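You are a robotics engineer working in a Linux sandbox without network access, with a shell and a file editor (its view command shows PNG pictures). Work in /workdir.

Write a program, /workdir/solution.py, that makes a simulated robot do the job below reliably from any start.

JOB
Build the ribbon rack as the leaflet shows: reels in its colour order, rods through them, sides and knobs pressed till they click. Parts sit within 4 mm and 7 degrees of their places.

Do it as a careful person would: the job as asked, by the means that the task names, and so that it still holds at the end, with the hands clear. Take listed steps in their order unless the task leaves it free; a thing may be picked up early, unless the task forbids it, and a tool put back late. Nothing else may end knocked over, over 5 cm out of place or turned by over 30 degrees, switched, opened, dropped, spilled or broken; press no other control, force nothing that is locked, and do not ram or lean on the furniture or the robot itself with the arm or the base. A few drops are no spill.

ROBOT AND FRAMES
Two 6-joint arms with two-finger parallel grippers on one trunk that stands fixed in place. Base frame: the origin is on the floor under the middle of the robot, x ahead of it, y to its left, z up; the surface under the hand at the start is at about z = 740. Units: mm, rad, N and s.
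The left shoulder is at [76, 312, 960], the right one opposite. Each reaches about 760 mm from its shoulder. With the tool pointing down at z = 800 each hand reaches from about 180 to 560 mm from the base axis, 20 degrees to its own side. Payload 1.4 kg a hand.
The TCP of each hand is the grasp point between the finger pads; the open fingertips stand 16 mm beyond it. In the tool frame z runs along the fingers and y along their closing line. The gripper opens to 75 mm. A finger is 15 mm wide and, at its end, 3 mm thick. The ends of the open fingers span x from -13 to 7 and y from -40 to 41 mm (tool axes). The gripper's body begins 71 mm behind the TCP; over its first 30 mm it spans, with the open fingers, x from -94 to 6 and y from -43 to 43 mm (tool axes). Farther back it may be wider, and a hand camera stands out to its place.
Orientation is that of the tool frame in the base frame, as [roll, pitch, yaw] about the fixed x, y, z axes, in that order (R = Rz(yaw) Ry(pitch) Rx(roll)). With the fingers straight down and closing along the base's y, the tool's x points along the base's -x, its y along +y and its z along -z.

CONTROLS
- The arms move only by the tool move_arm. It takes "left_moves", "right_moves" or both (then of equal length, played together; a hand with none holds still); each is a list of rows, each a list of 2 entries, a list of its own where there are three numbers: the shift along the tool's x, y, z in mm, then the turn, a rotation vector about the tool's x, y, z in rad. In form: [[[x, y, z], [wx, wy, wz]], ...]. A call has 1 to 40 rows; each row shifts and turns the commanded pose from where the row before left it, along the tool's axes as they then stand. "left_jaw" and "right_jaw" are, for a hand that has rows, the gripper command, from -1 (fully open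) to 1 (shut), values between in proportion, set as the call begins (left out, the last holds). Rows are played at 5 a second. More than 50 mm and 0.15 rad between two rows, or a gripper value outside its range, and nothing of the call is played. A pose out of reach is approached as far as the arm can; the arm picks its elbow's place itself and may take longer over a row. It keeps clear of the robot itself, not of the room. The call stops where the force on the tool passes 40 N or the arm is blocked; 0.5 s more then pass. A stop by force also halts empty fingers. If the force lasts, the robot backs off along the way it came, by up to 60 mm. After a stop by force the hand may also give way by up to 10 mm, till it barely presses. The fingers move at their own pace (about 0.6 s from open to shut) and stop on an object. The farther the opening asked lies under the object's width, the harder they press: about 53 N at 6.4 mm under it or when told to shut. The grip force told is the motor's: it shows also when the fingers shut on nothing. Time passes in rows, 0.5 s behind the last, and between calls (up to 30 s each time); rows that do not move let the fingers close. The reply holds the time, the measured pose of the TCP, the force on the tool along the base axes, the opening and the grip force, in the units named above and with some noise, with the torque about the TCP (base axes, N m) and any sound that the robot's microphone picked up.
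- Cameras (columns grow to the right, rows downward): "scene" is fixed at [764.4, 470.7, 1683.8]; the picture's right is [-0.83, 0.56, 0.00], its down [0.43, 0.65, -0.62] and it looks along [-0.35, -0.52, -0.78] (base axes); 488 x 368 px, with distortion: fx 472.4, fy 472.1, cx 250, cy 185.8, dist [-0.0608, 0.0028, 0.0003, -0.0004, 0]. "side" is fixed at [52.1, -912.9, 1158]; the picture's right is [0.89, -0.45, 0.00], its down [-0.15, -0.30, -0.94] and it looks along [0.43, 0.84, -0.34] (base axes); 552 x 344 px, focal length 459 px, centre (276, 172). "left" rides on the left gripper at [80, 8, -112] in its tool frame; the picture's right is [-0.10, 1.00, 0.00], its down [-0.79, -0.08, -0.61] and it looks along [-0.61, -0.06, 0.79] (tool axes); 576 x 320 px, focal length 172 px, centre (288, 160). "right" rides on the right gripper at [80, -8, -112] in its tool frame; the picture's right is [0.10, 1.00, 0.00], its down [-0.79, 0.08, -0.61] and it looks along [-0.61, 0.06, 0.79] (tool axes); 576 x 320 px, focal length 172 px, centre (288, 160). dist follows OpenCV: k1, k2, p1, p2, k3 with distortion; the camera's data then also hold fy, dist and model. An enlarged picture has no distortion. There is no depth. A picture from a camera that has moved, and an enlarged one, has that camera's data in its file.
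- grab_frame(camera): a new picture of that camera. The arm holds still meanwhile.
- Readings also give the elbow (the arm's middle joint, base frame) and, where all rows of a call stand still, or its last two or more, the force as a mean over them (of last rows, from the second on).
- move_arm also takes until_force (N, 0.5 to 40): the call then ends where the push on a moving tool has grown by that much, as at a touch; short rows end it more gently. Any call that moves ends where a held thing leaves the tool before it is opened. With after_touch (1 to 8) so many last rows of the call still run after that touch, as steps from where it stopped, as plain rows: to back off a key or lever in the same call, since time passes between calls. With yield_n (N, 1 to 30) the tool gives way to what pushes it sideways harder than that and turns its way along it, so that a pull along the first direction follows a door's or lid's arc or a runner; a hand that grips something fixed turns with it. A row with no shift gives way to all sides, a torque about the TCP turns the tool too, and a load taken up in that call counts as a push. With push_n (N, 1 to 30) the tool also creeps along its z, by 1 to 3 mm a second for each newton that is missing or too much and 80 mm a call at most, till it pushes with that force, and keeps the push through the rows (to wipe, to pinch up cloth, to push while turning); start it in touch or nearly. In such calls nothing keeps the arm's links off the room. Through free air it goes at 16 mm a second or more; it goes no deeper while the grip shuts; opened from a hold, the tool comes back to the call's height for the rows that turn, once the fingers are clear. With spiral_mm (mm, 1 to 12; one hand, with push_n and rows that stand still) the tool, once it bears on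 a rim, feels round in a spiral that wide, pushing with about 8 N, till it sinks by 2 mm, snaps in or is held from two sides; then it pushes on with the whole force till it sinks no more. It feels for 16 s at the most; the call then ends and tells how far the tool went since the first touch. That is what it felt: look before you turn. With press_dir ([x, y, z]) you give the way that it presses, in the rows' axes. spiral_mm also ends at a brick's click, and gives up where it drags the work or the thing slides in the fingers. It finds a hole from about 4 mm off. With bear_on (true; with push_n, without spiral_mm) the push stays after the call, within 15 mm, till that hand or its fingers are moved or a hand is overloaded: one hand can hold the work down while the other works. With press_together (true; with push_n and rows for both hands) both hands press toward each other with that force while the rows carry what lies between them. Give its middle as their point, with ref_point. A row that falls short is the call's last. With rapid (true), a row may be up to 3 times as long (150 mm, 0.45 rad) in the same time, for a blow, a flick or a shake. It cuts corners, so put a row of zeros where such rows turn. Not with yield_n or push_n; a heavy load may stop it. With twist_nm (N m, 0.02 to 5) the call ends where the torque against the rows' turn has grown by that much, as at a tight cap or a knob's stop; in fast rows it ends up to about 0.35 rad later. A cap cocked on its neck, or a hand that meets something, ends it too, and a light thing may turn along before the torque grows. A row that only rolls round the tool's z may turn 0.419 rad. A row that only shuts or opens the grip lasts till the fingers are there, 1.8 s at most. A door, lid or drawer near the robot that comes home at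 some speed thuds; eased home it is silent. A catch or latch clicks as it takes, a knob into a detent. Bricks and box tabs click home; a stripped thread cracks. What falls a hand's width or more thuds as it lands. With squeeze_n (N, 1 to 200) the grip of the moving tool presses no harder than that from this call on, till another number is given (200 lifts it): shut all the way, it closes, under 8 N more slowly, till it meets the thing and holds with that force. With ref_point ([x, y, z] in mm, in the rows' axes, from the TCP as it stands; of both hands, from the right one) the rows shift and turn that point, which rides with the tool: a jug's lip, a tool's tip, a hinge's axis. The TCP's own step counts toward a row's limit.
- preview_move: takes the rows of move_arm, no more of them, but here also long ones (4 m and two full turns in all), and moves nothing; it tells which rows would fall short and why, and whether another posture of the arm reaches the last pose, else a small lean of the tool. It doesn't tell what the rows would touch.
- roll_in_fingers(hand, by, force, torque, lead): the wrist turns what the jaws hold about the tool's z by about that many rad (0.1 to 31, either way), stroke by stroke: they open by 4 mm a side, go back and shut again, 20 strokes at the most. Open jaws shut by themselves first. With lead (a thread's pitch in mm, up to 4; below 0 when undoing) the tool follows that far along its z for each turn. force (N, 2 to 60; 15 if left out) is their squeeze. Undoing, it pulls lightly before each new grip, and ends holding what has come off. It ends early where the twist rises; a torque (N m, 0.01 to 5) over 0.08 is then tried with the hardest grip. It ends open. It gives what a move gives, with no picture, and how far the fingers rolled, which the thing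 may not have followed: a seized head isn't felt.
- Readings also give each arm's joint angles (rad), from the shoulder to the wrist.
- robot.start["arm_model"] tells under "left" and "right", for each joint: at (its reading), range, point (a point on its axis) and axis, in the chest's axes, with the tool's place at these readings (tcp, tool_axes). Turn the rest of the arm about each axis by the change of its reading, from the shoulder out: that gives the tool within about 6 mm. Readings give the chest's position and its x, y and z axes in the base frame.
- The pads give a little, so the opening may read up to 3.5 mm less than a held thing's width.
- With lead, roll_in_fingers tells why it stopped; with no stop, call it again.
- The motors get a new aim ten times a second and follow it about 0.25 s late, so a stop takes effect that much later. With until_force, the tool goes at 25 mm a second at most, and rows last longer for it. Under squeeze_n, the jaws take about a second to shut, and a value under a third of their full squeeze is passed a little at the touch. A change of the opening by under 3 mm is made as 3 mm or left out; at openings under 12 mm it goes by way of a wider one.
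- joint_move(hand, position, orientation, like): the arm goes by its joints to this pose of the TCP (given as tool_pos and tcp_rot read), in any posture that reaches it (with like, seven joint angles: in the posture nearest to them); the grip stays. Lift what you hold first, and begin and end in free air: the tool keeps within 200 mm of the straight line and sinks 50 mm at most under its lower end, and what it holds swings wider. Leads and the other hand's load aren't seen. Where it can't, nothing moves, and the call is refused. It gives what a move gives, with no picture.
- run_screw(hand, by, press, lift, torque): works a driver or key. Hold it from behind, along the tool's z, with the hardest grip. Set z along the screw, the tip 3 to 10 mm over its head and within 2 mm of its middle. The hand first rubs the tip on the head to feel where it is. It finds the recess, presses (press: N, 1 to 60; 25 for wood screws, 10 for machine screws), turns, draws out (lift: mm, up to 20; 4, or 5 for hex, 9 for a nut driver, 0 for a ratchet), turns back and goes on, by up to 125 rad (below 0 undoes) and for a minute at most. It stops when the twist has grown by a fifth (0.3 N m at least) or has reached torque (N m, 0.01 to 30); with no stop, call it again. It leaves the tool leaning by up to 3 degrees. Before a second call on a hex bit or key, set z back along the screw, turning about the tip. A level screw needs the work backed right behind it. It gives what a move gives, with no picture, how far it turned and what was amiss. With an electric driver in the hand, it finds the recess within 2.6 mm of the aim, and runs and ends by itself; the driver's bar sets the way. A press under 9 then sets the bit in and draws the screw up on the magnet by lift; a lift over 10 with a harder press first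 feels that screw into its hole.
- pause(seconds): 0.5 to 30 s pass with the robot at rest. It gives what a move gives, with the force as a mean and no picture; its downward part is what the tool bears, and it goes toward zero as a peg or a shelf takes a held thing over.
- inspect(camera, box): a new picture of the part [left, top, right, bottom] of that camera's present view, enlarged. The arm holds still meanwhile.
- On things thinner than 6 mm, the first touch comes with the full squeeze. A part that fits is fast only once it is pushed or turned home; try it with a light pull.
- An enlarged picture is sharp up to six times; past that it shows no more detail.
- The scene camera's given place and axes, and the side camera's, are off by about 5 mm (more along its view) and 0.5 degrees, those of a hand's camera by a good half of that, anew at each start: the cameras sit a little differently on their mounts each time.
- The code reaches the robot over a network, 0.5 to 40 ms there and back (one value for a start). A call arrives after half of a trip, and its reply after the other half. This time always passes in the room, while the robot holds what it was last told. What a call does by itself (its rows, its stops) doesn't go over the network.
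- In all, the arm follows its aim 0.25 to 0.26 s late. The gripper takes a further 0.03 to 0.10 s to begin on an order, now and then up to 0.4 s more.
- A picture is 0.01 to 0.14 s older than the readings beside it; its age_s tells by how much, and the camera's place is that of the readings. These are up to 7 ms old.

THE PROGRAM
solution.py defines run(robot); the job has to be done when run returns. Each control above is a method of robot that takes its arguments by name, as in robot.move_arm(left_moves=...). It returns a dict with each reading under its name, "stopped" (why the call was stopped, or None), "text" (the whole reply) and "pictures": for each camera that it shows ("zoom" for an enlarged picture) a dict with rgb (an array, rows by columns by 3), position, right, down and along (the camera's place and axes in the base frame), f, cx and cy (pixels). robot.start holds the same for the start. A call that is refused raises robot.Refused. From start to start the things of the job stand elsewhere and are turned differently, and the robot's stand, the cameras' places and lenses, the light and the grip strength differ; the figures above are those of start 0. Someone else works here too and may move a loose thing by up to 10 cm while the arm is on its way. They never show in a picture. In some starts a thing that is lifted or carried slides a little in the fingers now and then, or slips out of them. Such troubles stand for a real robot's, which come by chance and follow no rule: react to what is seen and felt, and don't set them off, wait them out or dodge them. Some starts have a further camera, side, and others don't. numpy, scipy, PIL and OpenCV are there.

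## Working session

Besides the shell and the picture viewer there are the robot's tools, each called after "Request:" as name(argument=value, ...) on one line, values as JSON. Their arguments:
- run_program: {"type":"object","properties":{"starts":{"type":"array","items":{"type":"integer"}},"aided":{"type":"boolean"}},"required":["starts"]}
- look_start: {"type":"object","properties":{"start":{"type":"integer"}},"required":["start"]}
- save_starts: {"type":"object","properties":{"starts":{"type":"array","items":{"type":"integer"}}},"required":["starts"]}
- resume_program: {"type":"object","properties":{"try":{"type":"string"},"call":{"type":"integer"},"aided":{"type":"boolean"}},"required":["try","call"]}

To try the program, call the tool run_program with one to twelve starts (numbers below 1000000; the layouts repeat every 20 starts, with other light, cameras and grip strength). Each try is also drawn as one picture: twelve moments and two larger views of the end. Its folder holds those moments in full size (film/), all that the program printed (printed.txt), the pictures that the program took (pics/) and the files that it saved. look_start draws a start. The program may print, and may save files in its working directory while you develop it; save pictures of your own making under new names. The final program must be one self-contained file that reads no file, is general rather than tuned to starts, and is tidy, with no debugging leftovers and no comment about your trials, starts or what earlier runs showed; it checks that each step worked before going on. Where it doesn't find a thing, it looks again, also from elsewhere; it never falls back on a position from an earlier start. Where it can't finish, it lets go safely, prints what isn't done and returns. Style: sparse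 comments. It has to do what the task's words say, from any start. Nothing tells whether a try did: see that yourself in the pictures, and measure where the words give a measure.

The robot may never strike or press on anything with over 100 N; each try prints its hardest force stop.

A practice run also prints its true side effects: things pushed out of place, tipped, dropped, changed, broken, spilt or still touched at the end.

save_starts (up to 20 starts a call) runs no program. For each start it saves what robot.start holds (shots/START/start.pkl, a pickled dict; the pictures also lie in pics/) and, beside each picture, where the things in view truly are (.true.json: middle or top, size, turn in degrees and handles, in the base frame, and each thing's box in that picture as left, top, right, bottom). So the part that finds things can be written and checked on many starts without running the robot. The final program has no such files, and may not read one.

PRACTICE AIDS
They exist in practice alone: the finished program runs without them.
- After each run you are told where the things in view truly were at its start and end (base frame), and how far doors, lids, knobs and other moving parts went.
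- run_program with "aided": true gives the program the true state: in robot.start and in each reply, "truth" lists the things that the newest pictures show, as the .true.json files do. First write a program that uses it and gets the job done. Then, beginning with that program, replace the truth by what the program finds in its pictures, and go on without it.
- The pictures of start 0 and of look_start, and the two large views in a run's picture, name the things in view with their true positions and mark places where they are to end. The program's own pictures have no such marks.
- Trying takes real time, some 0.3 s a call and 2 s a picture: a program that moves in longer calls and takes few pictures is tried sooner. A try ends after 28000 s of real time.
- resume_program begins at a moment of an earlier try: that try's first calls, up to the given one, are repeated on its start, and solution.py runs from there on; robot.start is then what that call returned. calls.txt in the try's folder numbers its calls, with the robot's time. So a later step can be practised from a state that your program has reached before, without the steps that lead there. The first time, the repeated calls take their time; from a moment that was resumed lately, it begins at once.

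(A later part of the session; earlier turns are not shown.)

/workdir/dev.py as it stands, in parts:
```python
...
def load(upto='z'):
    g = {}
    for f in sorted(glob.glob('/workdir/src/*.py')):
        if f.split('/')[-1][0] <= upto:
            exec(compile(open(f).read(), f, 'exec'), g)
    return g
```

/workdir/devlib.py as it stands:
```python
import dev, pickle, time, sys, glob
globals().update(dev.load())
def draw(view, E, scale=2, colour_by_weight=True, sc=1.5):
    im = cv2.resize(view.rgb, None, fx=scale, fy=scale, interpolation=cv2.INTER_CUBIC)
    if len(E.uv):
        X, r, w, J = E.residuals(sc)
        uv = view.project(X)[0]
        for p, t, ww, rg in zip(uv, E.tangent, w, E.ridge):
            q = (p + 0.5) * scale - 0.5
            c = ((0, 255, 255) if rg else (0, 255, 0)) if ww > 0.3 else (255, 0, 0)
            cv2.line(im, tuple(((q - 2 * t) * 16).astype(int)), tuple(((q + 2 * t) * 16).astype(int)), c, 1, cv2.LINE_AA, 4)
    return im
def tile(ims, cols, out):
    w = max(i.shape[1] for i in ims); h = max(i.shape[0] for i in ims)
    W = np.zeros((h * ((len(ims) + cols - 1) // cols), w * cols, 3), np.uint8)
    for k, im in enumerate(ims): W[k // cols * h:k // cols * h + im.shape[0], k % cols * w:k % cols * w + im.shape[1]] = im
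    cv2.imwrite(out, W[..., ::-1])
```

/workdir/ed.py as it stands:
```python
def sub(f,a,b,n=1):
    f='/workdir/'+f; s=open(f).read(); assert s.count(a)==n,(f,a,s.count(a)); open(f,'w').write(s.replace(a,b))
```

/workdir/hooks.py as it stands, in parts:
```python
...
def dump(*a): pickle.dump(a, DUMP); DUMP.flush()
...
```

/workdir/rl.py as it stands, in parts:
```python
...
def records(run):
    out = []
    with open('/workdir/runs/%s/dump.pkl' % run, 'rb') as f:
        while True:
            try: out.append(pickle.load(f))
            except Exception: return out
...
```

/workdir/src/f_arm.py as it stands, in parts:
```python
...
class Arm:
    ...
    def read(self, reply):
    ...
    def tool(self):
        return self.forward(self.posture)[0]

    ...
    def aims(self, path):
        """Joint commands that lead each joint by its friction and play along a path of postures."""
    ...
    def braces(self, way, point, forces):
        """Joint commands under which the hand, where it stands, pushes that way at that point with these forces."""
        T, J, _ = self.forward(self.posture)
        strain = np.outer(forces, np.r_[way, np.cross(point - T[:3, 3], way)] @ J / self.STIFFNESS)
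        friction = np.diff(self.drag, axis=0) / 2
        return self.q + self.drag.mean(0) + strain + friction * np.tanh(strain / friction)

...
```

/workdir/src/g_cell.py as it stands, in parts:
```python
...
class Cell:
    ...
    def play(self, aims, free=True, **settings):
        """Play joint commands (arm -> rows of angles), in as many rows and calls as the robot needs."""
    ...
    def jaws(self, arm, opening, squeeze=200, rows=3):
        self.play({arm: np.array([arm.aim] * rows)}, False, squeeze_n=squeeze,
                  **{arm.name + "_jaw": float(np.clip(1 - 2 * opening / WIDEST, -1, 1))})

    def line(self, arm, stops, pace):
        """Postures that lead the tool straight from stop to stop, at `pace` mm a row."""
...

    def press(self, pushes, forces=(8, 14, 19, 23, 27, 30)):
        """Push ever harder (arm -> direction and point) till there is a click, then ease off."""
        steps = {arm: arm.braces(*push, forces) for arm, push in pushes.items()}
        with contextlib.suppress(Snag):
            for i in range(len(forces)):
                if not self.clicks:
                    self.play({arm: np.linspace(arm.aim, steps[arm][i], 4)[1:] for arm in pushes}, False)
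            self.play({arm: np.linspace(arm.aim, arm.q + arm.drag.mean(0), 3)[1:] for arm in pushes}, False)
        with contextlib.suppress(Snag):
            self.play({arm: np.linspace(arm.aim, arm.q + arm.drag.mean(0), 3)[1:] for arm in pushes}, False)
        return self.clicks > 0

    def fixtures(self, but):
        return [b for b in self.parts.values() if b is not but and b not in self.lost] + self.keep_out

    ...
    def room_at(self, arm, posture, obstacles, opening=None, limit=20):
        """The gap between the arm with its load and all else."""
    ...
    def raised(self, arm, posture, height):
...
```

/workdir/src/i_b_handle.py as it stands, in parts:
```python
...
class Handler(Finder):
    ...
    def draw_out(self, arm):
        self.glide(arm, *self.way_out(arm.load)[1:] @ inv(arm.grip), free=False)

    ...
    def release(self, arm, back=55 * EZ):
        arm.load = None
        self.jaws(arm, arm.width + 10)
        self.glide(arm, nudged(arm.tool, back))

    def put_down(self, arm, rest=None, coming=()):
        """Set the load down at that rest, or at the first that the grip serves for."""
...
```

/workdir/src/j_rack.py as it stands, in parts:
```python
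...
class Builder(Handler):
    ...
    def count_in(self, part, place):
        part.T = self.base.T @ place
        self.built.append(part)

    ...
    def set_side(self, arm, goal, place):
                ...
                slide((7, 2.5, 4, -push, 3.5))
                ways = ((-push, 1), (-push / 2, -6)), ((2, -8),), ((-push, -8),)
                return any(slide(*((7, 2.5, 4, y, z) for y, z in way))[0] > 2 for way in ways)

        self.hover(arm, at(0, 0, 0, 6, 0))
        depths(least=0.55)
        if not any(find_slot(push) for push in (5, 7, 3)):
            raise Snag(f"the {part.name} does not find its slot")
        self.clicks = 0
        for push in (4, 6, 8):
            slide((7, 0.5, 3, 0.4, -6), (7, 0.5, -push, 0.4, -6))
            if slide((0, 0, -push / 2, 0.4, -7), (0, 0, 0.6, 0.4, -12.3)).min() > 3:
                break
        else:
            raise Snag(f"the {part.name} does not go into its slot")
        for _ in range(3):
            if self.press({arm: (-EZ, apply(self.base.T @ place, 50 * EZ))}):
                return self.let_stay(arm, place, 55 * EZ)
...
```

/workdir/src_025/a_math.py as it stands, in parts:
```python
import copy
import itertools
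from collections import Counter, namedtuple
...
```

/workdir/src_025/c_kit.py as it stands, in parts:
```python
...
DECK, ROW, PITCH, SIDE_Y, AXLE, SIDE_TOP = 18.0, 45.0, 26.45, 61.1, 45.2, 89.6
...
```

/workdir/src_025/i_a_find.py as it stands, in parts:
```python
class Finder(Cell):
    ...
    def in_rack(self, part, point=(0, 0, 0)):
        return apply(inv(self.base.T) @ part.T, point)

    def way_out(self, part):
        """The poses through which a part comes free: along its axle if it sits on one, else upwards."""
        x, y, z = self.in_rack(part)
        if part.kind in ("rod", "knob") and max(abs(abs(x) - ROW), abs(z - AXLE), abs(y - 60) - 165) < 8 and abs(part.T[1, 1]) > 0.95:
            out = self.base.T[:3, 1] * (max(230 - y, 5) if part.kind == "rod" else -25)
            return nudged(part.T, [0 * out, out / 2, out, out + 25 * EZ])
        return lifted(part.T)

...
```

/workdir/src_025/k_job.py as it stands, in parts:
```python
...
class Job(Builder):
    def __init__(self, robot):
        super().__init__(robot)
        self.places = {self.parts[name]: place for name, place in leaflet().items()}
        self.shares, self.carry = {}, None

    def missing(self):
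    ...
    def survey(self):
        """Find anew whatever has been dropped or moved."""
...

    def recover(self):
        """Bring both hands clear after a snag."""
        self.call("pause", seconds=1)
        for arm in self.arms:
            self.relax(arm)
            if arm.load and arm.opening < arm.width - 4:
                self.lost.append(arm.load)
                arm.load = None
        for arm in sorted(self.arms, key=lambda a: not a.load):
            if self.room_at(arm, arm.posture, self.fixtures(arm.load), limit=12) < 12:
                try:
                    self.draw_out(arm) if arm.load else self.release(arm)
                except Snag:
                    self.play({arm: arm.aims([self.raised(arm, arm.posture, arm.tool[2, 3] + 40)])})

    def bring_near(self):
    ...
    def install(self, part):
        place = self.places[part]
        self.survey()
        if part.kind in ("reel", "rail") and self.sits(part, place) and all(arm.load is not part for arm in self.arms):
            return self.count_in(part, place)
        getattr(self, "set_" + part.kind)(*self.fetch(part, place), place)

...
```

```bash
cd /workdir && python3 - <<'E'
from ed import sub
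s = open('/workdir/src/g_cell.py').read()
a, b = s.index('    def press'), s.index('    def fixtures')
s = s[:a] + '''    def press(self, pushes, forces=(8, 14, 19, 23, 27, 30)):
        """Push ever harder (arm -> direction and point) till there is a click, then ease off; a stop eases off too."""
        steps = {arm: arm.braces(*push, forces) for arm, push in pushes.items()}
        with contextlib.suppress(Snag):
            for i in range(len(forces)):
                if not self.clicks:
                    self.play({arm: np.linspace(arm.aim, steps[arm][i], 4)[1:] for arm in pushes}, False)
            for _ in range(2):
                self.play({arm: np.linspace(arm.aim, arm.q, 3)[1:] for arm in pushes}, False)
        return self.clicks > 0

''' + s[b:]
open('/workdir/src/g_cell.py', 'w').write(s)
sub('src/a_math.py', 'import copy\n', 'import contextlib\nimport copy\n')
sub('src/i_a_find.py', '''    def way_out(self, part):
        """The poses through which a part comes free: along its axle if it sits on one, else upwards."""
        x, y, z = self.in_rack(part)
        if part.kind in ("rod", "knob") and max(abs(abs(x) - ROW), abs(z - AXLE), abs(y - 60) - 165) < 8 and abs(part.T[1, 1]) > 0.95:
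            out = self.base.T[:3, 1] * (max(230 - y, 5) if part.kind == "rod" else -25)
''', '''    def on_axle(self, part):
        x, y, z = self.in_rack(part)
        along = abs(part.T[:3, 1] @ self.base.T[:3, 1]) > 0.9
        return part.kind in ("rod", "knob") and along and max(abs(abs(x) - ROW), abs(z - AXLE), abs(y - 60) - 163) < 10

    def way_out(self, part):
        """The poses through which a part comes free: along its axle if it sits on one, else upwards."""
        if self.on_axle(part):
            out = self.base.T[:3, 1] * (max(230 - self.in_rack(part)[1], 5) if part.kind == "rod" else -25)
''')
sub('src/j_rack.py', '''        self.clicks = 0
''', '', 2)
sub('src/k_job.py', '''        self.shares, self.carry = {}, None
''', '''        self.shares, self.tries, self.carry = {}, Counter(), None
''')
sub('src/k_job.py', '''            if arm.load and arm.opening < arm.width - 4:
                self.lost.append(arm.load)
                arm.load = None
        for arm in sorted(self.arms, key=lambda a: not a.load):
            if self.room_at(arm, arm.posture, self.fixtures(arm.load), limit=12) < 12:
                try:
                    self.draw_out(arm) if arm.load else self.release(arm)
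                except Snag:
                    self.play({arm: arm.aims([self.raised(arm, arm.posture, arm.tool[2, 3] + 40)])})
''', '''            if arm.load and self.clicks:
                self.count_in(arm.load, self.places[arm.load])
                arm.load = None
            elif arm.load and arm.opening < arm.width - 4:
                self.give_up(arm)
        for arm in sorted(self.arms, key=lambda a: bool(a.load)):
            if self.room_at(arm, arm.posture, self.fixtures(arm.load), limit=12) < 12:
                try:
                    self.draw_out(arm) if arm.load else self.release(arm)
                except Snag:
                    if arm.load and self.on_axle(arm.load):
                        self.give_up(arm)
                    self.play({arm: arm.aims([self.raised(arm, arm.posture, arm.tool[2, 3] + 40)])})
''')
sub('src/k_job.py', '''    def recover(self):
''', '''    def give_up(self, arm):
        self.lost.append(arm.load)
        arm.load = None
        self.jaws(arm, arm.width + 10)

    def recover(self):
''')
sub('src/k_job.py', '''        place = self.places[part]
        self.survey()
''', '''        place, self.clicks = self.places[part], 0
        self.tries[part] += 1
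        for arm in self.arms:
            if arm.load and self.tries[part] % 2:
                self.put_down(arm)
        self.survey()
''')
E
cat /tmp/o{29,31,47,33}.txt; ps aux | grep x15 | head -5
```

```text
025_start47 ('knob', 0) 5 [-1.4  1.2  0.5  3.5] [0.4 0.8 0.3 1.1]
025_start47 ('knob', 1) 5 [-1.3 -0.8  0.6  3.8] [0.3 0.8 0.3 1.3]
025_start47 ('knob', 2) 5 [-1.3 -0.5  0.6  3.7] [0.3 0.8 0.3 1.2]
025_start47 ('rod', 0) 6 [ 0.2 -2.1  0.0  5.3] [0.3 0.3 0.3 1.0]
025_start47 ('rod', 1) 6 [ 0.2 -1.1  0.2  5.8] [0.3 0.2 0.3 0.9]
025_start47 ('rod', 2) 6 [ 0.2 -0.1  0.5  5.7] [0.3 0.4 0.3 0.9]
agent    10138  0.0  0.0   4320  2648 ?        S    03:32   0:00 grep x15
```

```bash
cd /workdir && for r in 41 42 33; do n=$(grep -n "its slot" runs/025_start$r/log.txt | head -1 | cut -d: -f1); s=$(head -$n runs/025_start$r/log.txt | grep -n set_side | tail -1 | cut -d: -f1); echo "== $r"; sed -n "${s},${n}p" runs/025_start$r/log.txt | grep -v "steer" | sed 's/look //; s/ ag 0/ /; s/\.0\b//g' | tr -s ' ' | cut -c1-150; done
```

```text
== 41
 #300 t538 set_side left
 #303 l p78 .64 d4.8 b0.76 | 0.57 [ -6.6 68.1 100.5] r [0.3 0.5 0.2] slip -0.2
 glide x1 miss [-2.4 1.9 -6.9] [0.8 0.9 0.1]
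 #306 l p79 .65 d1 b0.69 | 0.70 [-0.3 67.1 42.8] r [ 3.2 -6.1 -0.1] slip -0
 glide x1 miss [ 0.4 1.5 -1.9] [ 0.4 0.1 -0]
 glide x1 miss [1.6 3.6 0.3] [ 1 0.2 -0.1]
 #310 l p80 .65 d1.1 b0.73 | 0.66 [ 2.8 60.3 37.9] r [ 3.6 -6.7 -0.2] slip 0.1
 glide x1 miss [1.7 3.6 5.4] [0.6 0.3 0]
 #313 l p81 .65 d1.8 b0.72 | 0.66 [ 1.5 60.9 34.4] r [ 3.1 -6.5 -0.2] slip 0.2
 glide x1 miss [-0 0 7.3] [ 0 -0.1 0]
 #316 l p82 .65 d0.9 b0.74 | 0.61 [ 1.3 61.1 35] r [ 2.4 -7.2 -0.1] slip -0.1
 glide x1 miss [-0.1 4.1 7.6] [ 0.6 0.4 -0.1]
 #319 l p83 .66 d1.3 b0.73 | 0.69 [ 2.1 60.8 34.5] r [ 3.2 -6.5 0] slip 0.1
 glide x1 miss [-0.9 2.6 -7.4] [1.2 0.9 0.2]
 #322 l p84 .66 d1.5 b0.73 | 0.66 [-1.7 67.3 42.2] r [ 3.9 -6 0.4] slip -0.1
 glide x1 miss [-0.3 2.2 -3.1] [ 0.6 0.5 -0]
 glide x1 miss [ 4.7 -2.5 0.7] [-0.3 -0.6 0.1]
 glide x1 miss [ 0.8 0.7 -2.7] [0.1 0.1 0.2]
 glide x1 miss [-0.5 1 -2] [0.2 0.4 0.1]
 glide x1 miss [ 0.6 2.1 -0.8] [ 0.2 0.2 -0.1]
 #329 l p85 .65 d1.5 b0.72 | 0.68 [ 1.9 64.9 49] r [ 2.5 -6.8 -0.2] slip -0
 glide x1 miss [-0.3 1 -0.3] [ 0.1 0 -0]
 glide x1 miss [0.7 2 1.4] [ 0.2 -0.2 0.1]
 #333 l p86 .65 d1.3 b0.71 | 0.66 [ 3.2 60.5 39.4] r [ 2.6 -7 -0] slip 0.2
 glide x1 miss [ 1.4 2.1 -0.6] [ 0.4 0.2 -0]
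 #336 l p87 .63 d0.7 b0.70 | 0.59 [ 1.7 61.2 28.5] r [ 3 -6.5 -0.1] slip 0.2
 glide x1 miss [ 4.9 0.5 -0.9] [-0.1 -0.6 0.3]
 #339 l p88 .63 d1 b0.73 | 0.62 [-1.1 61.6 27.3] r [ 0.2 -7.6 0.1] slip -0.2
 glide x1 miss [ 3 -1.3 11.3] [ 0 -0.7 -0.1]
 #342 l p89 .63 d0.9 b0.70 | 0.69 [ 3.9 60.9 29.9] r [ 0.3 -0.8 -0.1] slip 0.2
 glide x1 miss [6.4 1.2 0.9] [-0.2 -1.1 0.3]
 #345 l p90 .64 d2.1 b0.71 | 0.58 [-1.3 61.7 27.9] r [ 0.1 -8.1 0] slip -0
 glide x1 miss [ 1.2 -1 11] [-0 -0.8 0]
 #348 l p91 .64 d0.7 b0.70 | 0.67 [ 2 60.9 29.8] r [ 0.3 -0.9 -0.1] slip 0
 glide x1 miss [8.1 0.8 1.1] [-0.2 -1.4 0.7]
 #351 l p92 .63 d2 b0.71 | 0.59 [-1.2 61.6 28.3] r [ 0.2 -8.3 0.4] slip 0
 glide x1 miss [ 1.9 -0.6 11.2] [-0.2 -0.6 -0.1]
 #354 l p93 .62 d0.6 b0.70 | 0.63 [ 2.7 60.9 29.8] r [-0 -0.7 -0] slip -0
 SNAG the left side does not go into its slot
== 42
 #234 t407 set_side left
 #237 l p67 .70 d4 b0.76 | 0.66 [-1.4 69.6 93] r [1.2 0.8 0.8] slip 0.5
 glide x1 miss [ -2.1 2 -12.4] [ 0.9 1 -0]
 #240 l p68 .67 d2 b0.71 | 0.57 [-1.4 66.8 35.6] r [ 3.4 -5.7 0.2] slip 0.3
 glide x1 miss [-2.4 2.5 -4.1] [ 0.4 0.7 -0]
 glide x1 miss [0.6 2.1 0.6] [ 0.2 0.1 -0.1]
 glide x1 miss [0.1 0.8 3.2] [-0 -0 0.1]
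 glide x1 miss [-1.8 2.1 0.8] [ 0.3 0.4 -0.3]
 glide x1 miss [1.2 2.6 7.1] [-0.2 -0.1 0]
 #247 l p69 .67 d0.9 b0.72 | 0.56 [ 2.5 58.5 46] r [ 2.5 -6.9 0.3] slip 0.3
 glide x1 miss [ 1.5 0.3 13.5] [-0.7 -0.4 -0.5]
 #250 l p70 .68 d0.7 b0.73 | 0.61 [ 3.5 56.8 43.5] r [ 1.7 -7.4 -0.4] slip 0.2
 glide x1 miss [ 1.8 -3.2 14.8] [-1 -0.6 -0.7]
 #253 l p71 .67 d1.2 b0.71 | 0.61 [ 3.4 57.2 43.2] r [ 1.2 -7.3 -0.2] slip 0.2
 glide x1 miss [ 0.8 1.4 17.1] [-0.5 -0.8 -0.1]
 #256 l p72 .68 d1.3 b0.72 | 0.65 [ 3.4 57.1 43.7] r [ 2.1 -7.6 0.3] slip 0.1
 glide x1 miss [-1.6 0.9 -6.4] [ 0.5 0.6 -0.2]
 #259 l p73 .69 d1.9 b0.76 | 0.54 [-2.4 64.9 42.9] r [ 3 -6.2 0] slip -0
 glide x1 miss [ 0.8 0.7 -1.3] [-0 0.3 0.3]
 glide x1 miss [0.3 2.5 6.5] [-0.1 -0.1 0.1]
 #263 l p74 .67 d0.2 b0.71 | 0.64 [ 2.2 55.5 45] r [ 2.4 -7.1 0.4] slip 0.1
 glide x1 miss [ 0.2 -1.1 13.6] [-0.6 -0.3 -0.1]
 #266 l p75 .67 d0.7 b0.72 | 0.62 [ 2.4 55 43.4] r [ 1.9 -7.3 0.1] slip 0
 glide x1 miss [ 0.3 -4.8 16.2] [-1.5 -0.9 -0.4]
 #269 l p76 .67 d0.3 b0.71 | 0.59 [ 2.4 55.6 43.8] r [ 0.9 -7.8 -0.1] slip 0
 glide x1 miss [-0.8 2.2 16.6] [-0.6 -0.5 -0.2]
 #272 l p77 .68 d0.6 b0.70 | 0.63 [ 1.7 55.2 43.7] r [ 2 -7.6 0.3] slip 0
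 glide x1 miss [-1.1 1.8 -0.1] [ 0.1 0.2 -0.3]
 #275 l p78 .66 d0.5 b0.70 | 0.56 [-0.4 66 50.2] r [ 2.7 -6.8 0.1] slip -0.2
 glide x1 miss [0.5 0.3 8.2] [-0.5 -0.2 0.4]
 glide x1 miss [ 0.5 -2.7 9.4] [-0.9 -0.7 -0.1]
 glide x1 miss [-0.6 -2.1 3.8] [-0.5 -0.1 -0.5]
 glide x1 miss [-0.7 -2 1.5] [-0.6 -0 0]
 SNAG the left side does not find its slot
== 33
 #279 t474 set_side right
 #282 r p81 .72 d0.4 b0.63 | 0.73 [ -1.5 -64.9 103.2] r [ 0.1 0.7 -0.4] slip 0.2
 glide x1 miss [-0.6 -0.3 -0.5] [-0.4 0.5 -0.3]
 #285 r p82 .72 d0.6 b0.67 | 0.63 [ 1.2 -64.5 49.5] r [-2.9 -6.8 -0.6] slip -0.1
 glide x1 miss [-0 -0.2 -1] [-0.3 0 -0.2]
 glide x1 miss [-0.2 -3.9 -2.2] [-0.2 0.3 0]
 #289 r p83 .71 d0.7 b0.65 | 0.75 [ 0.6 -59.9 36.7] r [-2.7 -6.6 -0] slip 0.1
 glide x1 miss [-0.3 -2 -0.1] [-0.1 0.2 0.1]
 #292 r p84 .73 d0.3 b0.67 | 0.78 [ 1.4 -60.1 29.1] r [-2.8 -6.9 0] slip 0.1
 glide x1 miss [3.6 1 0.1] [-0.5 -1 0.1]
 #295 r p85 .71 d0.8 b0.62 | 0.73 [ -1.6 -60.6 29] r [-0.6 -7.9 -0.1] slip -0.1
 glide x1 miss [ 1.6 0.6 10.9] [-0.5 -0.7 0.1]
 #298 r p86 .71 d1.4 b0.68 | 0.74 [ 1.7 -60.6 30.1] r [-0.6 -0.8 0.1] slip -0
 glide x1 miss [ 5.5 0.1 -0] [-0 -1 -0]
 #301 r p87 .71 d1 b0.65 | 0.73 [ -1.6 -60.7 28.4] r [-0.7 -8 -0.1] slip 0.1
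 glide x1 miss [ 1.9 0.4 11] [-0.1 -0.6 -0.1]
 #304 r p88 .72 d1 b0.70 | 0.73 [ 2.2 -60.7 30] r [-0.1 -0.7 -0] slip 0
 glide x1 miss [ 7.1 -0 0.4] [ 0 -1.3 -0.2]
 #307 r p89 .71 d0.8 b0.65 | 0.74 [ -1.6 -61.2 29.2] r [-0.7 -8.3 -0.3] slip -0.1
 glide x1 miss [ 1.5 0.2 11.1] [-0.1 -0.7 -0.1]
 #310 r p90 .72 d1 b0.71 | 0.69 [ 1.9 -61 30] r [-0.1 -0.8 -0.2] slip -0
 SNAG the right side does not go into its slot
```

```bash
cd /workdir && cat /tmp/o{29,31,33}.txt; cat src/e_chain.py; cat > x16.py <<'E'
from rl import *
D = {}
for run in ("025_start%d" % n for n in (29, 31, 33, 39, 41, 42, 47)):
    recs = records(run); load = {}
    for r in recs:
        if r[0] == 'state': load = {n: a['load'] for n, a in zip(('left', 'right'), r[5]['arms'])}
        if r[0] == 'drag': D.setdefault((run, r[2]), []).append((r[1], *r[3:], load.get(r[2])))
pickle.dump(D, open('/tmp/drag.pkl', 'wb')); print({k: len(v) for k, v in D.items()})
E
python3 x16.py
```

```text
class Chain:
    """An arm's kinematics, for one posture or a stack of them."""

    def __init__(self, model, chest):
        self.used = [i for i, a in enumerate(model["axis"]) if norm(a) > 0.5]
        self.at, self.range = (np.array(model[k], float)[self.used] for k in ("at", "range"))
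        self.axis = unit(np.array(model["axis"], float)[self.used] @ chest[:3, :3].T)
        self.point = apply(chest, np.array(model["point"], float)[self.used])
        self.cross = np.cross(np.eye(3), self.axis[:, None])
        R = Rotation.from_matrix(np.array(model["tool_axes"], float).T).as_matrix()
        self.tool = chest @ pose(model["tcp"], R)

    def forward(self, q):
        """The tool's pose, its Jacobian and the joints' places."""
        a = (q - self.at)[..., None, None]
        turns = np.eye(3) + np.sin(a) * self.cross + (1 - np.cos(a)) * (self.cross @ self.cross)
        R, p = np.eye(3), np.zeros(3)
        axes, points = np.zeros((2,) + q.shape + (3,))
        for i in range(6):
            axes[..., i, :], points[..., i, :] = R @ self.axis[i], R @ self.point[i] + p
            R = R @ turns[..., i, :, :]
            p = points[..., i, :] - R @ self.point[i]
        T = pose(p, R) @ self.tool
        J = np.concatenate([np.cross(axes, T[..., None, :3, 3] - points), axes], -1)
        return T, J.swapaxes(-1, -2), points

    def bent(self, T):
        """A half-bent posture that faces T."""
        a, b = self.point[3] - self.point[0], T[..., :3, 3] - self.point[0]
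        bearing = np.arctan2(a[0] * b[..., 1] - a[1] * b[..., 0], a[0] * b[..., 0] + a[1] * b[..., 1])
        q = np.zeros(bearing.shape + (6,)) + (0, 0.7, 1.5, 0.6, np.pi / 2, 0)
        q[..., 0] = self.at[0] + bearing * self.axis[0, 2]
        return q

    def inverse(self, T, q=None):
        """Joint angles for T, from the posture q on, and whether they reach it."""
        q = self.bent(T) if q is None else np.broadcast_to(q, T.shape[:-2] + (6,))
        scale = np.array([1, 1, 1, 250, 250, 250.0])
        for _ in range(25):
            now, J, _ = self.forward(q)
            e, Jt = gap(now, T) * scale, J.swapaxes(-1, -2) * scale
            miss = np.linalg.norm(e, axis=-1)
            if miss.max() < 0.02:
                break
            damping = (1 + 20 * miss)[..., None, None] * np.eye(6)
            step = np.linalg.solve(Jt @ Jt.swapaxes(-1, -2) + damping, Jt @ e[..., None])[..., 0]
            q = np.clip(q + step / np.maximum(1, np.abs(step).max(-1, keepdims=True) / 0.6), *self.range.T)
        return q, miss < 0.5

    def weight(self, q):
        """Roughly the torque of the arm's own weight on each joint."""
        T, J, points = self.forward(q)
        hand = T[..., :3, 3] - 130 * T[..., :3, 2] - 44 * T[..., :3, 0]
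        torque = np.zeros(q.shape)
        for last, mass, at in ((2, 1.4, points[..., 1:3, :].mean(-2)), (3, 1.0, points[..., 2:4, :].mean(-2)),
                               (4, 0.5, points[..., 3, :]), (6, 1.0, hand)):
            torque[..., :last] -= 0.0098 * mass * np.cross(J[..., 3:, :].swapaxes(-1, -2), at[..., None, :] - points)[..., :last, 2]
        return torque
{('025_start29', 'left'): 66, ('025_start29', 'right'): 170, ('025_start31', 'left'): 60, ('025_start31', 'right'): 167, ('025_start33', 'left'): 91, ('025_start33', 'right'): 72, ('025_start39', 'left'): 76, ('025_start39', 'right'): 93, ('025_start41', 'left'): 82, ('025_start41', 'right'): 137, ('025_start42', 'left'): 78, ('025_start42', 'right'): 123, ('025_start47', 'left'): 93, ('025_start47', 'right'): 97}
```

```bash
cd /workdir && pkill -f x15.py; cat > x17.py <<'E'
import pickle, numpy as np, cv2
D = pickle.load(open('/tmp/drag.pkl', 'rb'))
keys = [('025_start42', 'left'), ('025_start41', 'left'), ('025_start47', 'right'), ('025_start33', 'right')]
W, H = 300, 230
im = np.full((H * len(keys), W * 6, 3), 255, np.uint8)
for i, k in enumerate(keys):
    for j in range(6):
        G = np.array([r[6][j] for r in D[k]]); lo, hi = G.min() - 0.05, G.max() + 0.05
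        cv2.rectangle(im, (j * W, i * H), (j * W + W - 1, i * H + H - 1), (0, 0, 0))
        for v in range(-60, 61, 20): cv2.line(im, (j * W, int(i * H + H / 2 - v * 1.7)), (j * W + W, int(i * H + H / 2 - v * 1.7)), (200, 200, 200) if v else (100, 100, 100))
        cv2.putText(im, "%s %s J%d %.1f..%.1f" % (k[0][-2:], k[1], j + 1, lo, hi), (j * W + 4, i * H + 14), 0, 0.45, (0, 0, 0))
        for call, aim, q, heading, run, drag, g, load in D[k]:
            if run[j] > 0.007:
                col = (0, 0, 255) if load and 'side' in load else (0, 160, 0) if load else (255, 0, 0)
                cv2.circle(im, (int(j * W + (g[j] - lo) / (hi - lo) * W), int(i * H + H / 2 - np.clip((aim - q)[j] * 1000, -65, 65) * 1.7)), 2 if run[j] < 0.05 else 4, col, -1 if heading[j] > 0 else 1)
cv2.imwrite('v/a.png', im)
E
python3 x17.py
```

```text
(no output)
```

View /workdir/v/a.png

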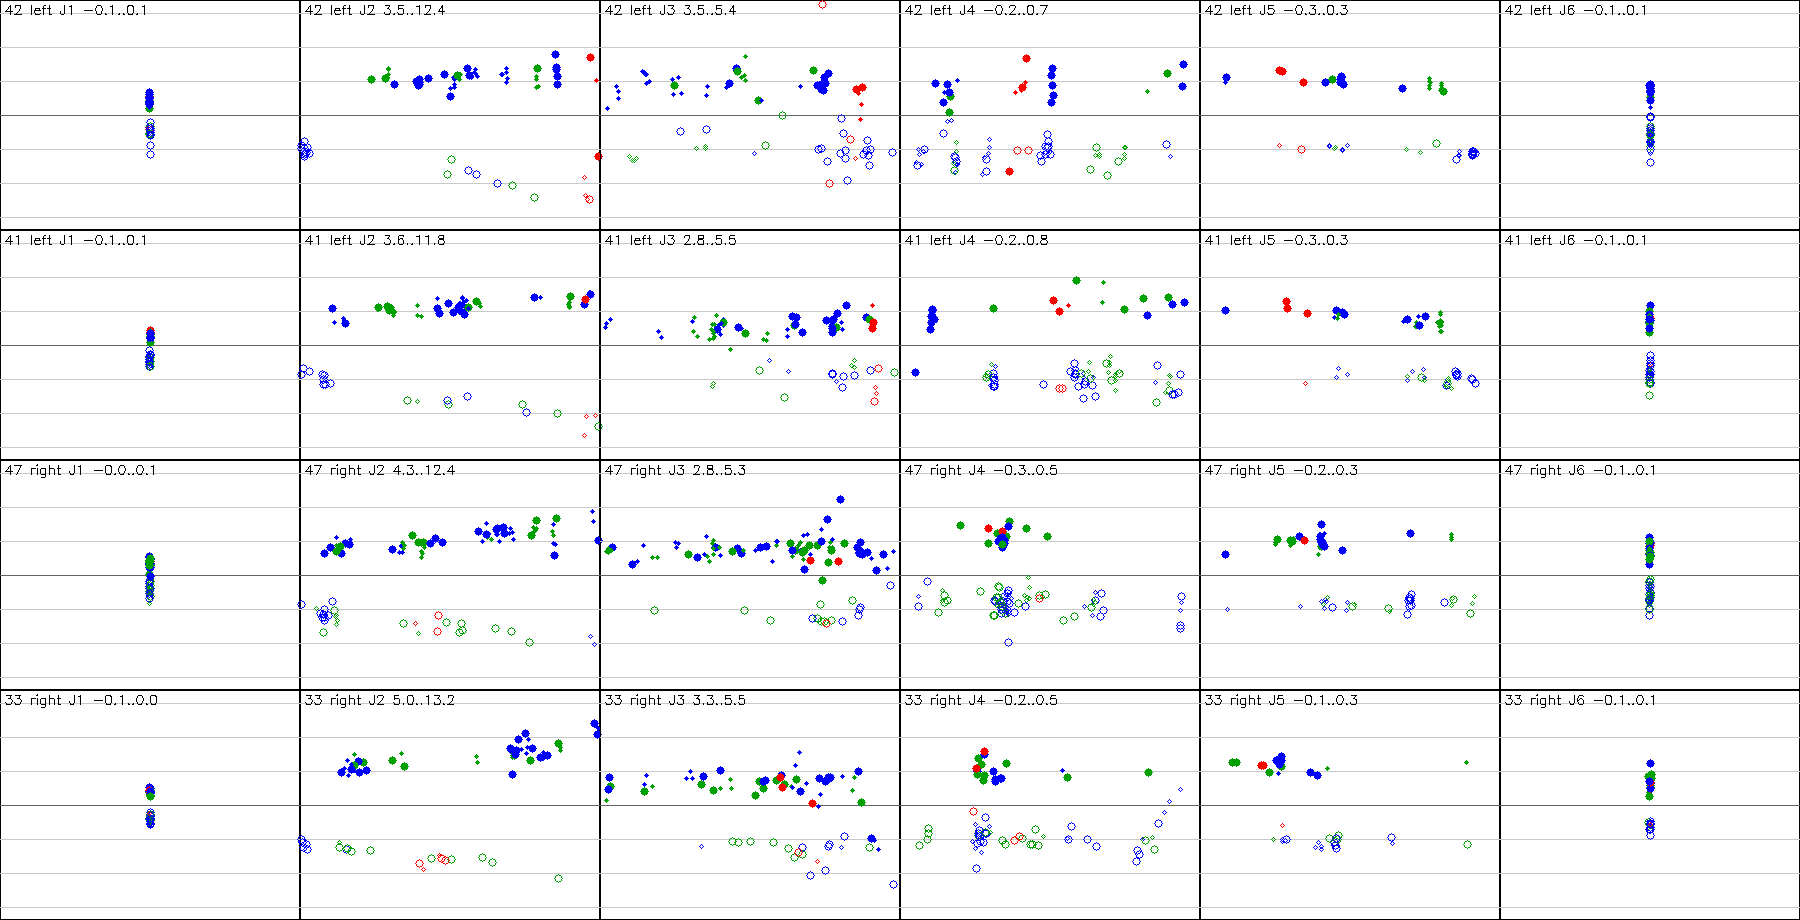

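```bash
cd /workdir && cat > x18.py <<'E'
import pickle, numpy as np
np.set_printoptions(suppress=True, linewidth=200, precision=1)
D = pickle.load(open('/tmp/drag.pkl', 'rb'))
# shared slopes
for j in range(6):
    for s in (-1, 1):
        A, y = [], []
        for i, k in enumerate(D):
            for call, aim, q, heading, run, drag, g, load in D[k]:
                if run[j] > 0.007 and heading[j] == s:
                    A.append(np.r_[np.eye(len(D))[i], g[j], bool(load and 'side' in load), bool(load and 'reel' in load), min(run[j], 0.3), max(1.2 - q[2], 0)]); y.append(1000 * (aim - q)[j])
        A, y = np.array(A), np.array(y); w = np.ones(len(y))
        for _ in range(10):
            x = np.linalg.solve((A.T * w) @ A + 1e-3 * np.eye(A.shape[1]), (A.T * w) @ y); r = y - A @ x; w = 1 / (1 + (r / 5) ** 2)
        print('J%d %+d n%d' % (j + 1, s, len(y)), 'base', x[:len(D)].mean().round(1), '+-', x[:len(D)].std().round(1), 'g, side, reel, run, straight', x[len(D):], 'res', np.percentile(np.abs(r), (50, 90)))
E
python3 x18.py
```

```text
J1 -1 n386 base -8.9 +- 1.2 g, side, reel, run, straight [0.  2.8 0.3 2.8 0.3] res [1.7 5. ]
J1 +1 n625 base 8.1 +- 1.5 g, side, reel, run, straight [ 0.   1.4  0.2 -1.6 -0.7] res [1.5 3.9]
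J2 -1 n452 base -9.2 +- 1.6 g, side, reel, run, straight [-2.7 -1.7  1.4 -3.1 -2.3] res [2.3 6.6]
J2 +1 n891 base 7.7 +- 2.5 g, side, reel, run, straight [ 1.9 -6.2 -1.4 -2.5  7.2] res [2.6 7.1]
J3 -1 n336 base -13.3 +- 3.7 g, side, reel, run, straight [-1.6 -5.5 -4.  -3.1 -9.4] res [ 4.5 12.2]
J3 +1 n1015 base 7.3 +- 2.8 g, side, reel, run, straight [  1.4  -1.9  -1.3   1.6 -20.1] res [3.2 9.4]
J4 -1 n1078 base -19.7 +- 3.8 g, side, reel, run, straight [-2.7  1.4 -0.1 -6.5 12.8] res [3.7 9.7]
J4 +1 n312 base 19.9 +- 2.9 g, side, reel, run, straight [ 7.5  2.4  2.9 -1.1 -2.5] res [ 3.5 10.6]
J5 -1 n523 base -18.8 +- 1.6 g, side, reel, run, straight [-6.8  2.5 -0.1  0.4 -1.5] res [1.6 4.5]
J5 +1 n415 base 19.0 +- 2.4 g, side, reel, run, straight [-7.1  1.7 -0.8  4.3 -4.2] res [2.  5.2]
J6 -1 n403 base -14.1 +- 2.2 g, side, reel, run, straight [-5.   2.8  0.6 -2.7 -1.8] res [2.5 6.9]
J6 +1 n605 base 14.0 +- 2.0 g, side, reel, run, straight [ 8.3  0.8  0.2  9.  -4.9] res [2.4 7. ]
```

```bash
cd /workdir && cat > x19.py <<'E'
import pickle, numpy as np
np.set_printoptions(suppress=True, linewidth=200, precision=1)
D = pickle.load(open('/tmp/drag.pkl', 'rb'))
C0 = np.array([[-9, -9, -14, -20, -19, -14], [8, 8, 7, 20, 19, 14.0]]); S = np.array([[0, -2.7, -1.6, 0, -7, 0], [0, 1.9, 1.4, 0, -7, 0]]); LD = np.array([0, -4, -3.7, 2, 2, 0])
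def sim(slow, fast, cross, clip, keep, old=False):
    out = [[] for j in range(6)]
    for k in D:
        c = C0.copy(); f = np.zeros((2, 6)); last = None
        for call, aim, q, heading, run, drag, g, load in D[k]:
            if last is not None: f *= np.exp(-np.abs(q - last).sum() / keep)
            last = q
            pred = drag * 1000 if old else c + f + S * g + LD * bool(load and 'side' in load)
            up = heading > 0; e = (1000 * (aim - q) - np.where(up, pred[1], pred[0]))
            for j in range(6):
                if run[j] > 0.007 and run[j] < 0.4: out[j].append(abs(e[j]))
            e = np.clip(e, -clip, clip) * (run > 0.007)
            c += slow * e * np.where(up, [[0], [1]], [[1], [0]]); f += fast * e * np.where(up, [[cross], [1]], [[1], [cross]])
    return np.array([np.mean(np.minimum(o, 20)) for o in out]), np.array([np.percentile(o, 90) for o in out])
print('old', *sim(0, 0, 0, 0, 1, True))
for a in ((0, 0, 0, 0, 1), (0.15, 0, 0, 8, 1), (0.4, 0, 0, 8, 1), (0.1, 0.3, 0, 10, 1), (0.1, 0.5, 0, 10, 1), (0.1, 0.5, 0.4, 10, 1), (0.1, 0.5, 0.4, 10, 0.4), (0.1, 0.5, 0.4, 20, 0.4), (0.1, 0.3, 0.6, 15, 0.4), (0.1, 0.4, 0.4, 15, 0.2), (0.15, 0.3, 0.4, 10, 0.4), (0.1, 0.4, 0.4, 10, 3)): print(a, *sim(*a))
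E
python3 x19.py
```

```text
old [2.  4.4 4.7 5.  2.6 3.4] [ 4.4  9.6 10.3 10.9  5.3  6.9]
(0, 0, 0, 0, 1) [2.3 3.6 5.2 5.6 2.9 3.6] [ 4.7  7.7 12.1 11.9  5.9  7.4]
(0.15, 0, 0, 8, 1) [2.  3.1 4.6 4.8 2.4 3.1] [4.1 6.5 9.8 9.9 5.2 6.6]
(0.4, 0, 0, 8, 1) [2.  3.  4.6 4.8 2.4 3.2] [ 4.1  6.6  9.8 10.3  5.2  6.7]
(0.1, 0.3, 0, 10, 1) [1.9 3.  4.5 4.7 2.4 3.1] [4.  6.3 9.7 9.8 5.1 6.7]
(0.1, 0.5, 0, 10, 1) [1.9 3.  4.6 4.7 2.4 3.1] [ 3.9  6.4  9.7 10.   5.1  6.6]
(0.1, 0.5, 0.4, 10, 1) [1.8 3.  4.5 4.7 2.4 3.1] [3.8 6.3 9.6 9.9 5.1 6.5]
(0.1, 0.5, 0.4, 10, 0.4) [1.8 3.  4.5 4.7 2.4 3.1] [3.9 6.2 9.6 9.8 5.1 6.6]
(0.1, 0.5, 0.4, 20, 0.4) [1.8 3.  4.6 4.7 2.4 3.1] [3.9 6.2 9.6 9.7 5.1 6.6]
(0.1, 0.3, 0.6, 15, 0.4) [1.9 3.  4.5 4.7 2.4 3.1] [3.9 6.4 9.5 9.6 5.1 6.5]
(0.1, 0.4, 0.4, 15, 0.2) [1.9 3.  4.5 4.7 2.4 3.1] [3.9 6.3 9.8 9.8 5.1 6.6]
(0.15, 0.3, 0.4, 10, 0.4) [1.9 3.  4.5 4.7 2.4 3.1] [3.9 6.3 9.7 9.6 5.1 6.4]
(0.1, 0.4, 0.4, 10, 3) [1.8 3.  4.5 4.7 2.4 3.1] [3.9 6.3 9.6 9.7 5.1 6.4]
```

```bash
cd /workdir && ls && wc -l src/*
```

```text
build.py
dev.py
devlib.py
ed.py
eyes.pkl
eyes2.pkl
eyes6.pkl
go.sh
hooks.py
lg.sh
mkck.py
mont.py
ov.sh
pics
plot.py
rect.py
rl.py
rod.sh
runs
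shots
sm.sh
solution.py
src
src_024
src_025
start0
t1.py
t10.py
t11.py
t12.py
t13.py
t14.py
t15.py
t16.py
t17.py
t19.py
t2.py
t20.py
t21.py
t22.py
t23.py
t24.py
t25.py
t3.py
t4.py
t5.py
t6.py
t7.py
t8.py
t9.py
v
x1.py
x10.py
x11.py
x12.py
x13.py
x14.py
x15.py
x16.py
x17.py
x18.py
x19.py
x2.py
x3.py
x4.py
x5.py
x6.py
x7.py
x8.py
x9.py
   76 src/a_math.py
  121 src/b_shapes.py
   78 src/c_kit.py
   18 src/c_kit2.py
  183 src/d_vision.py
  103 src/d_vision2.py
   54 src/d_vision3.py
   95 src/d_vision4.py
   58 src/e_chain.py
  143 src/f_arm.py
  274 src/g_cell.py
  157 src/h_plan.py
  107 src/i_a_find.py
  142 src/i_b_handle.py
  261 src/j_rack.py
  147 src/k_job.py
 2017 total
```

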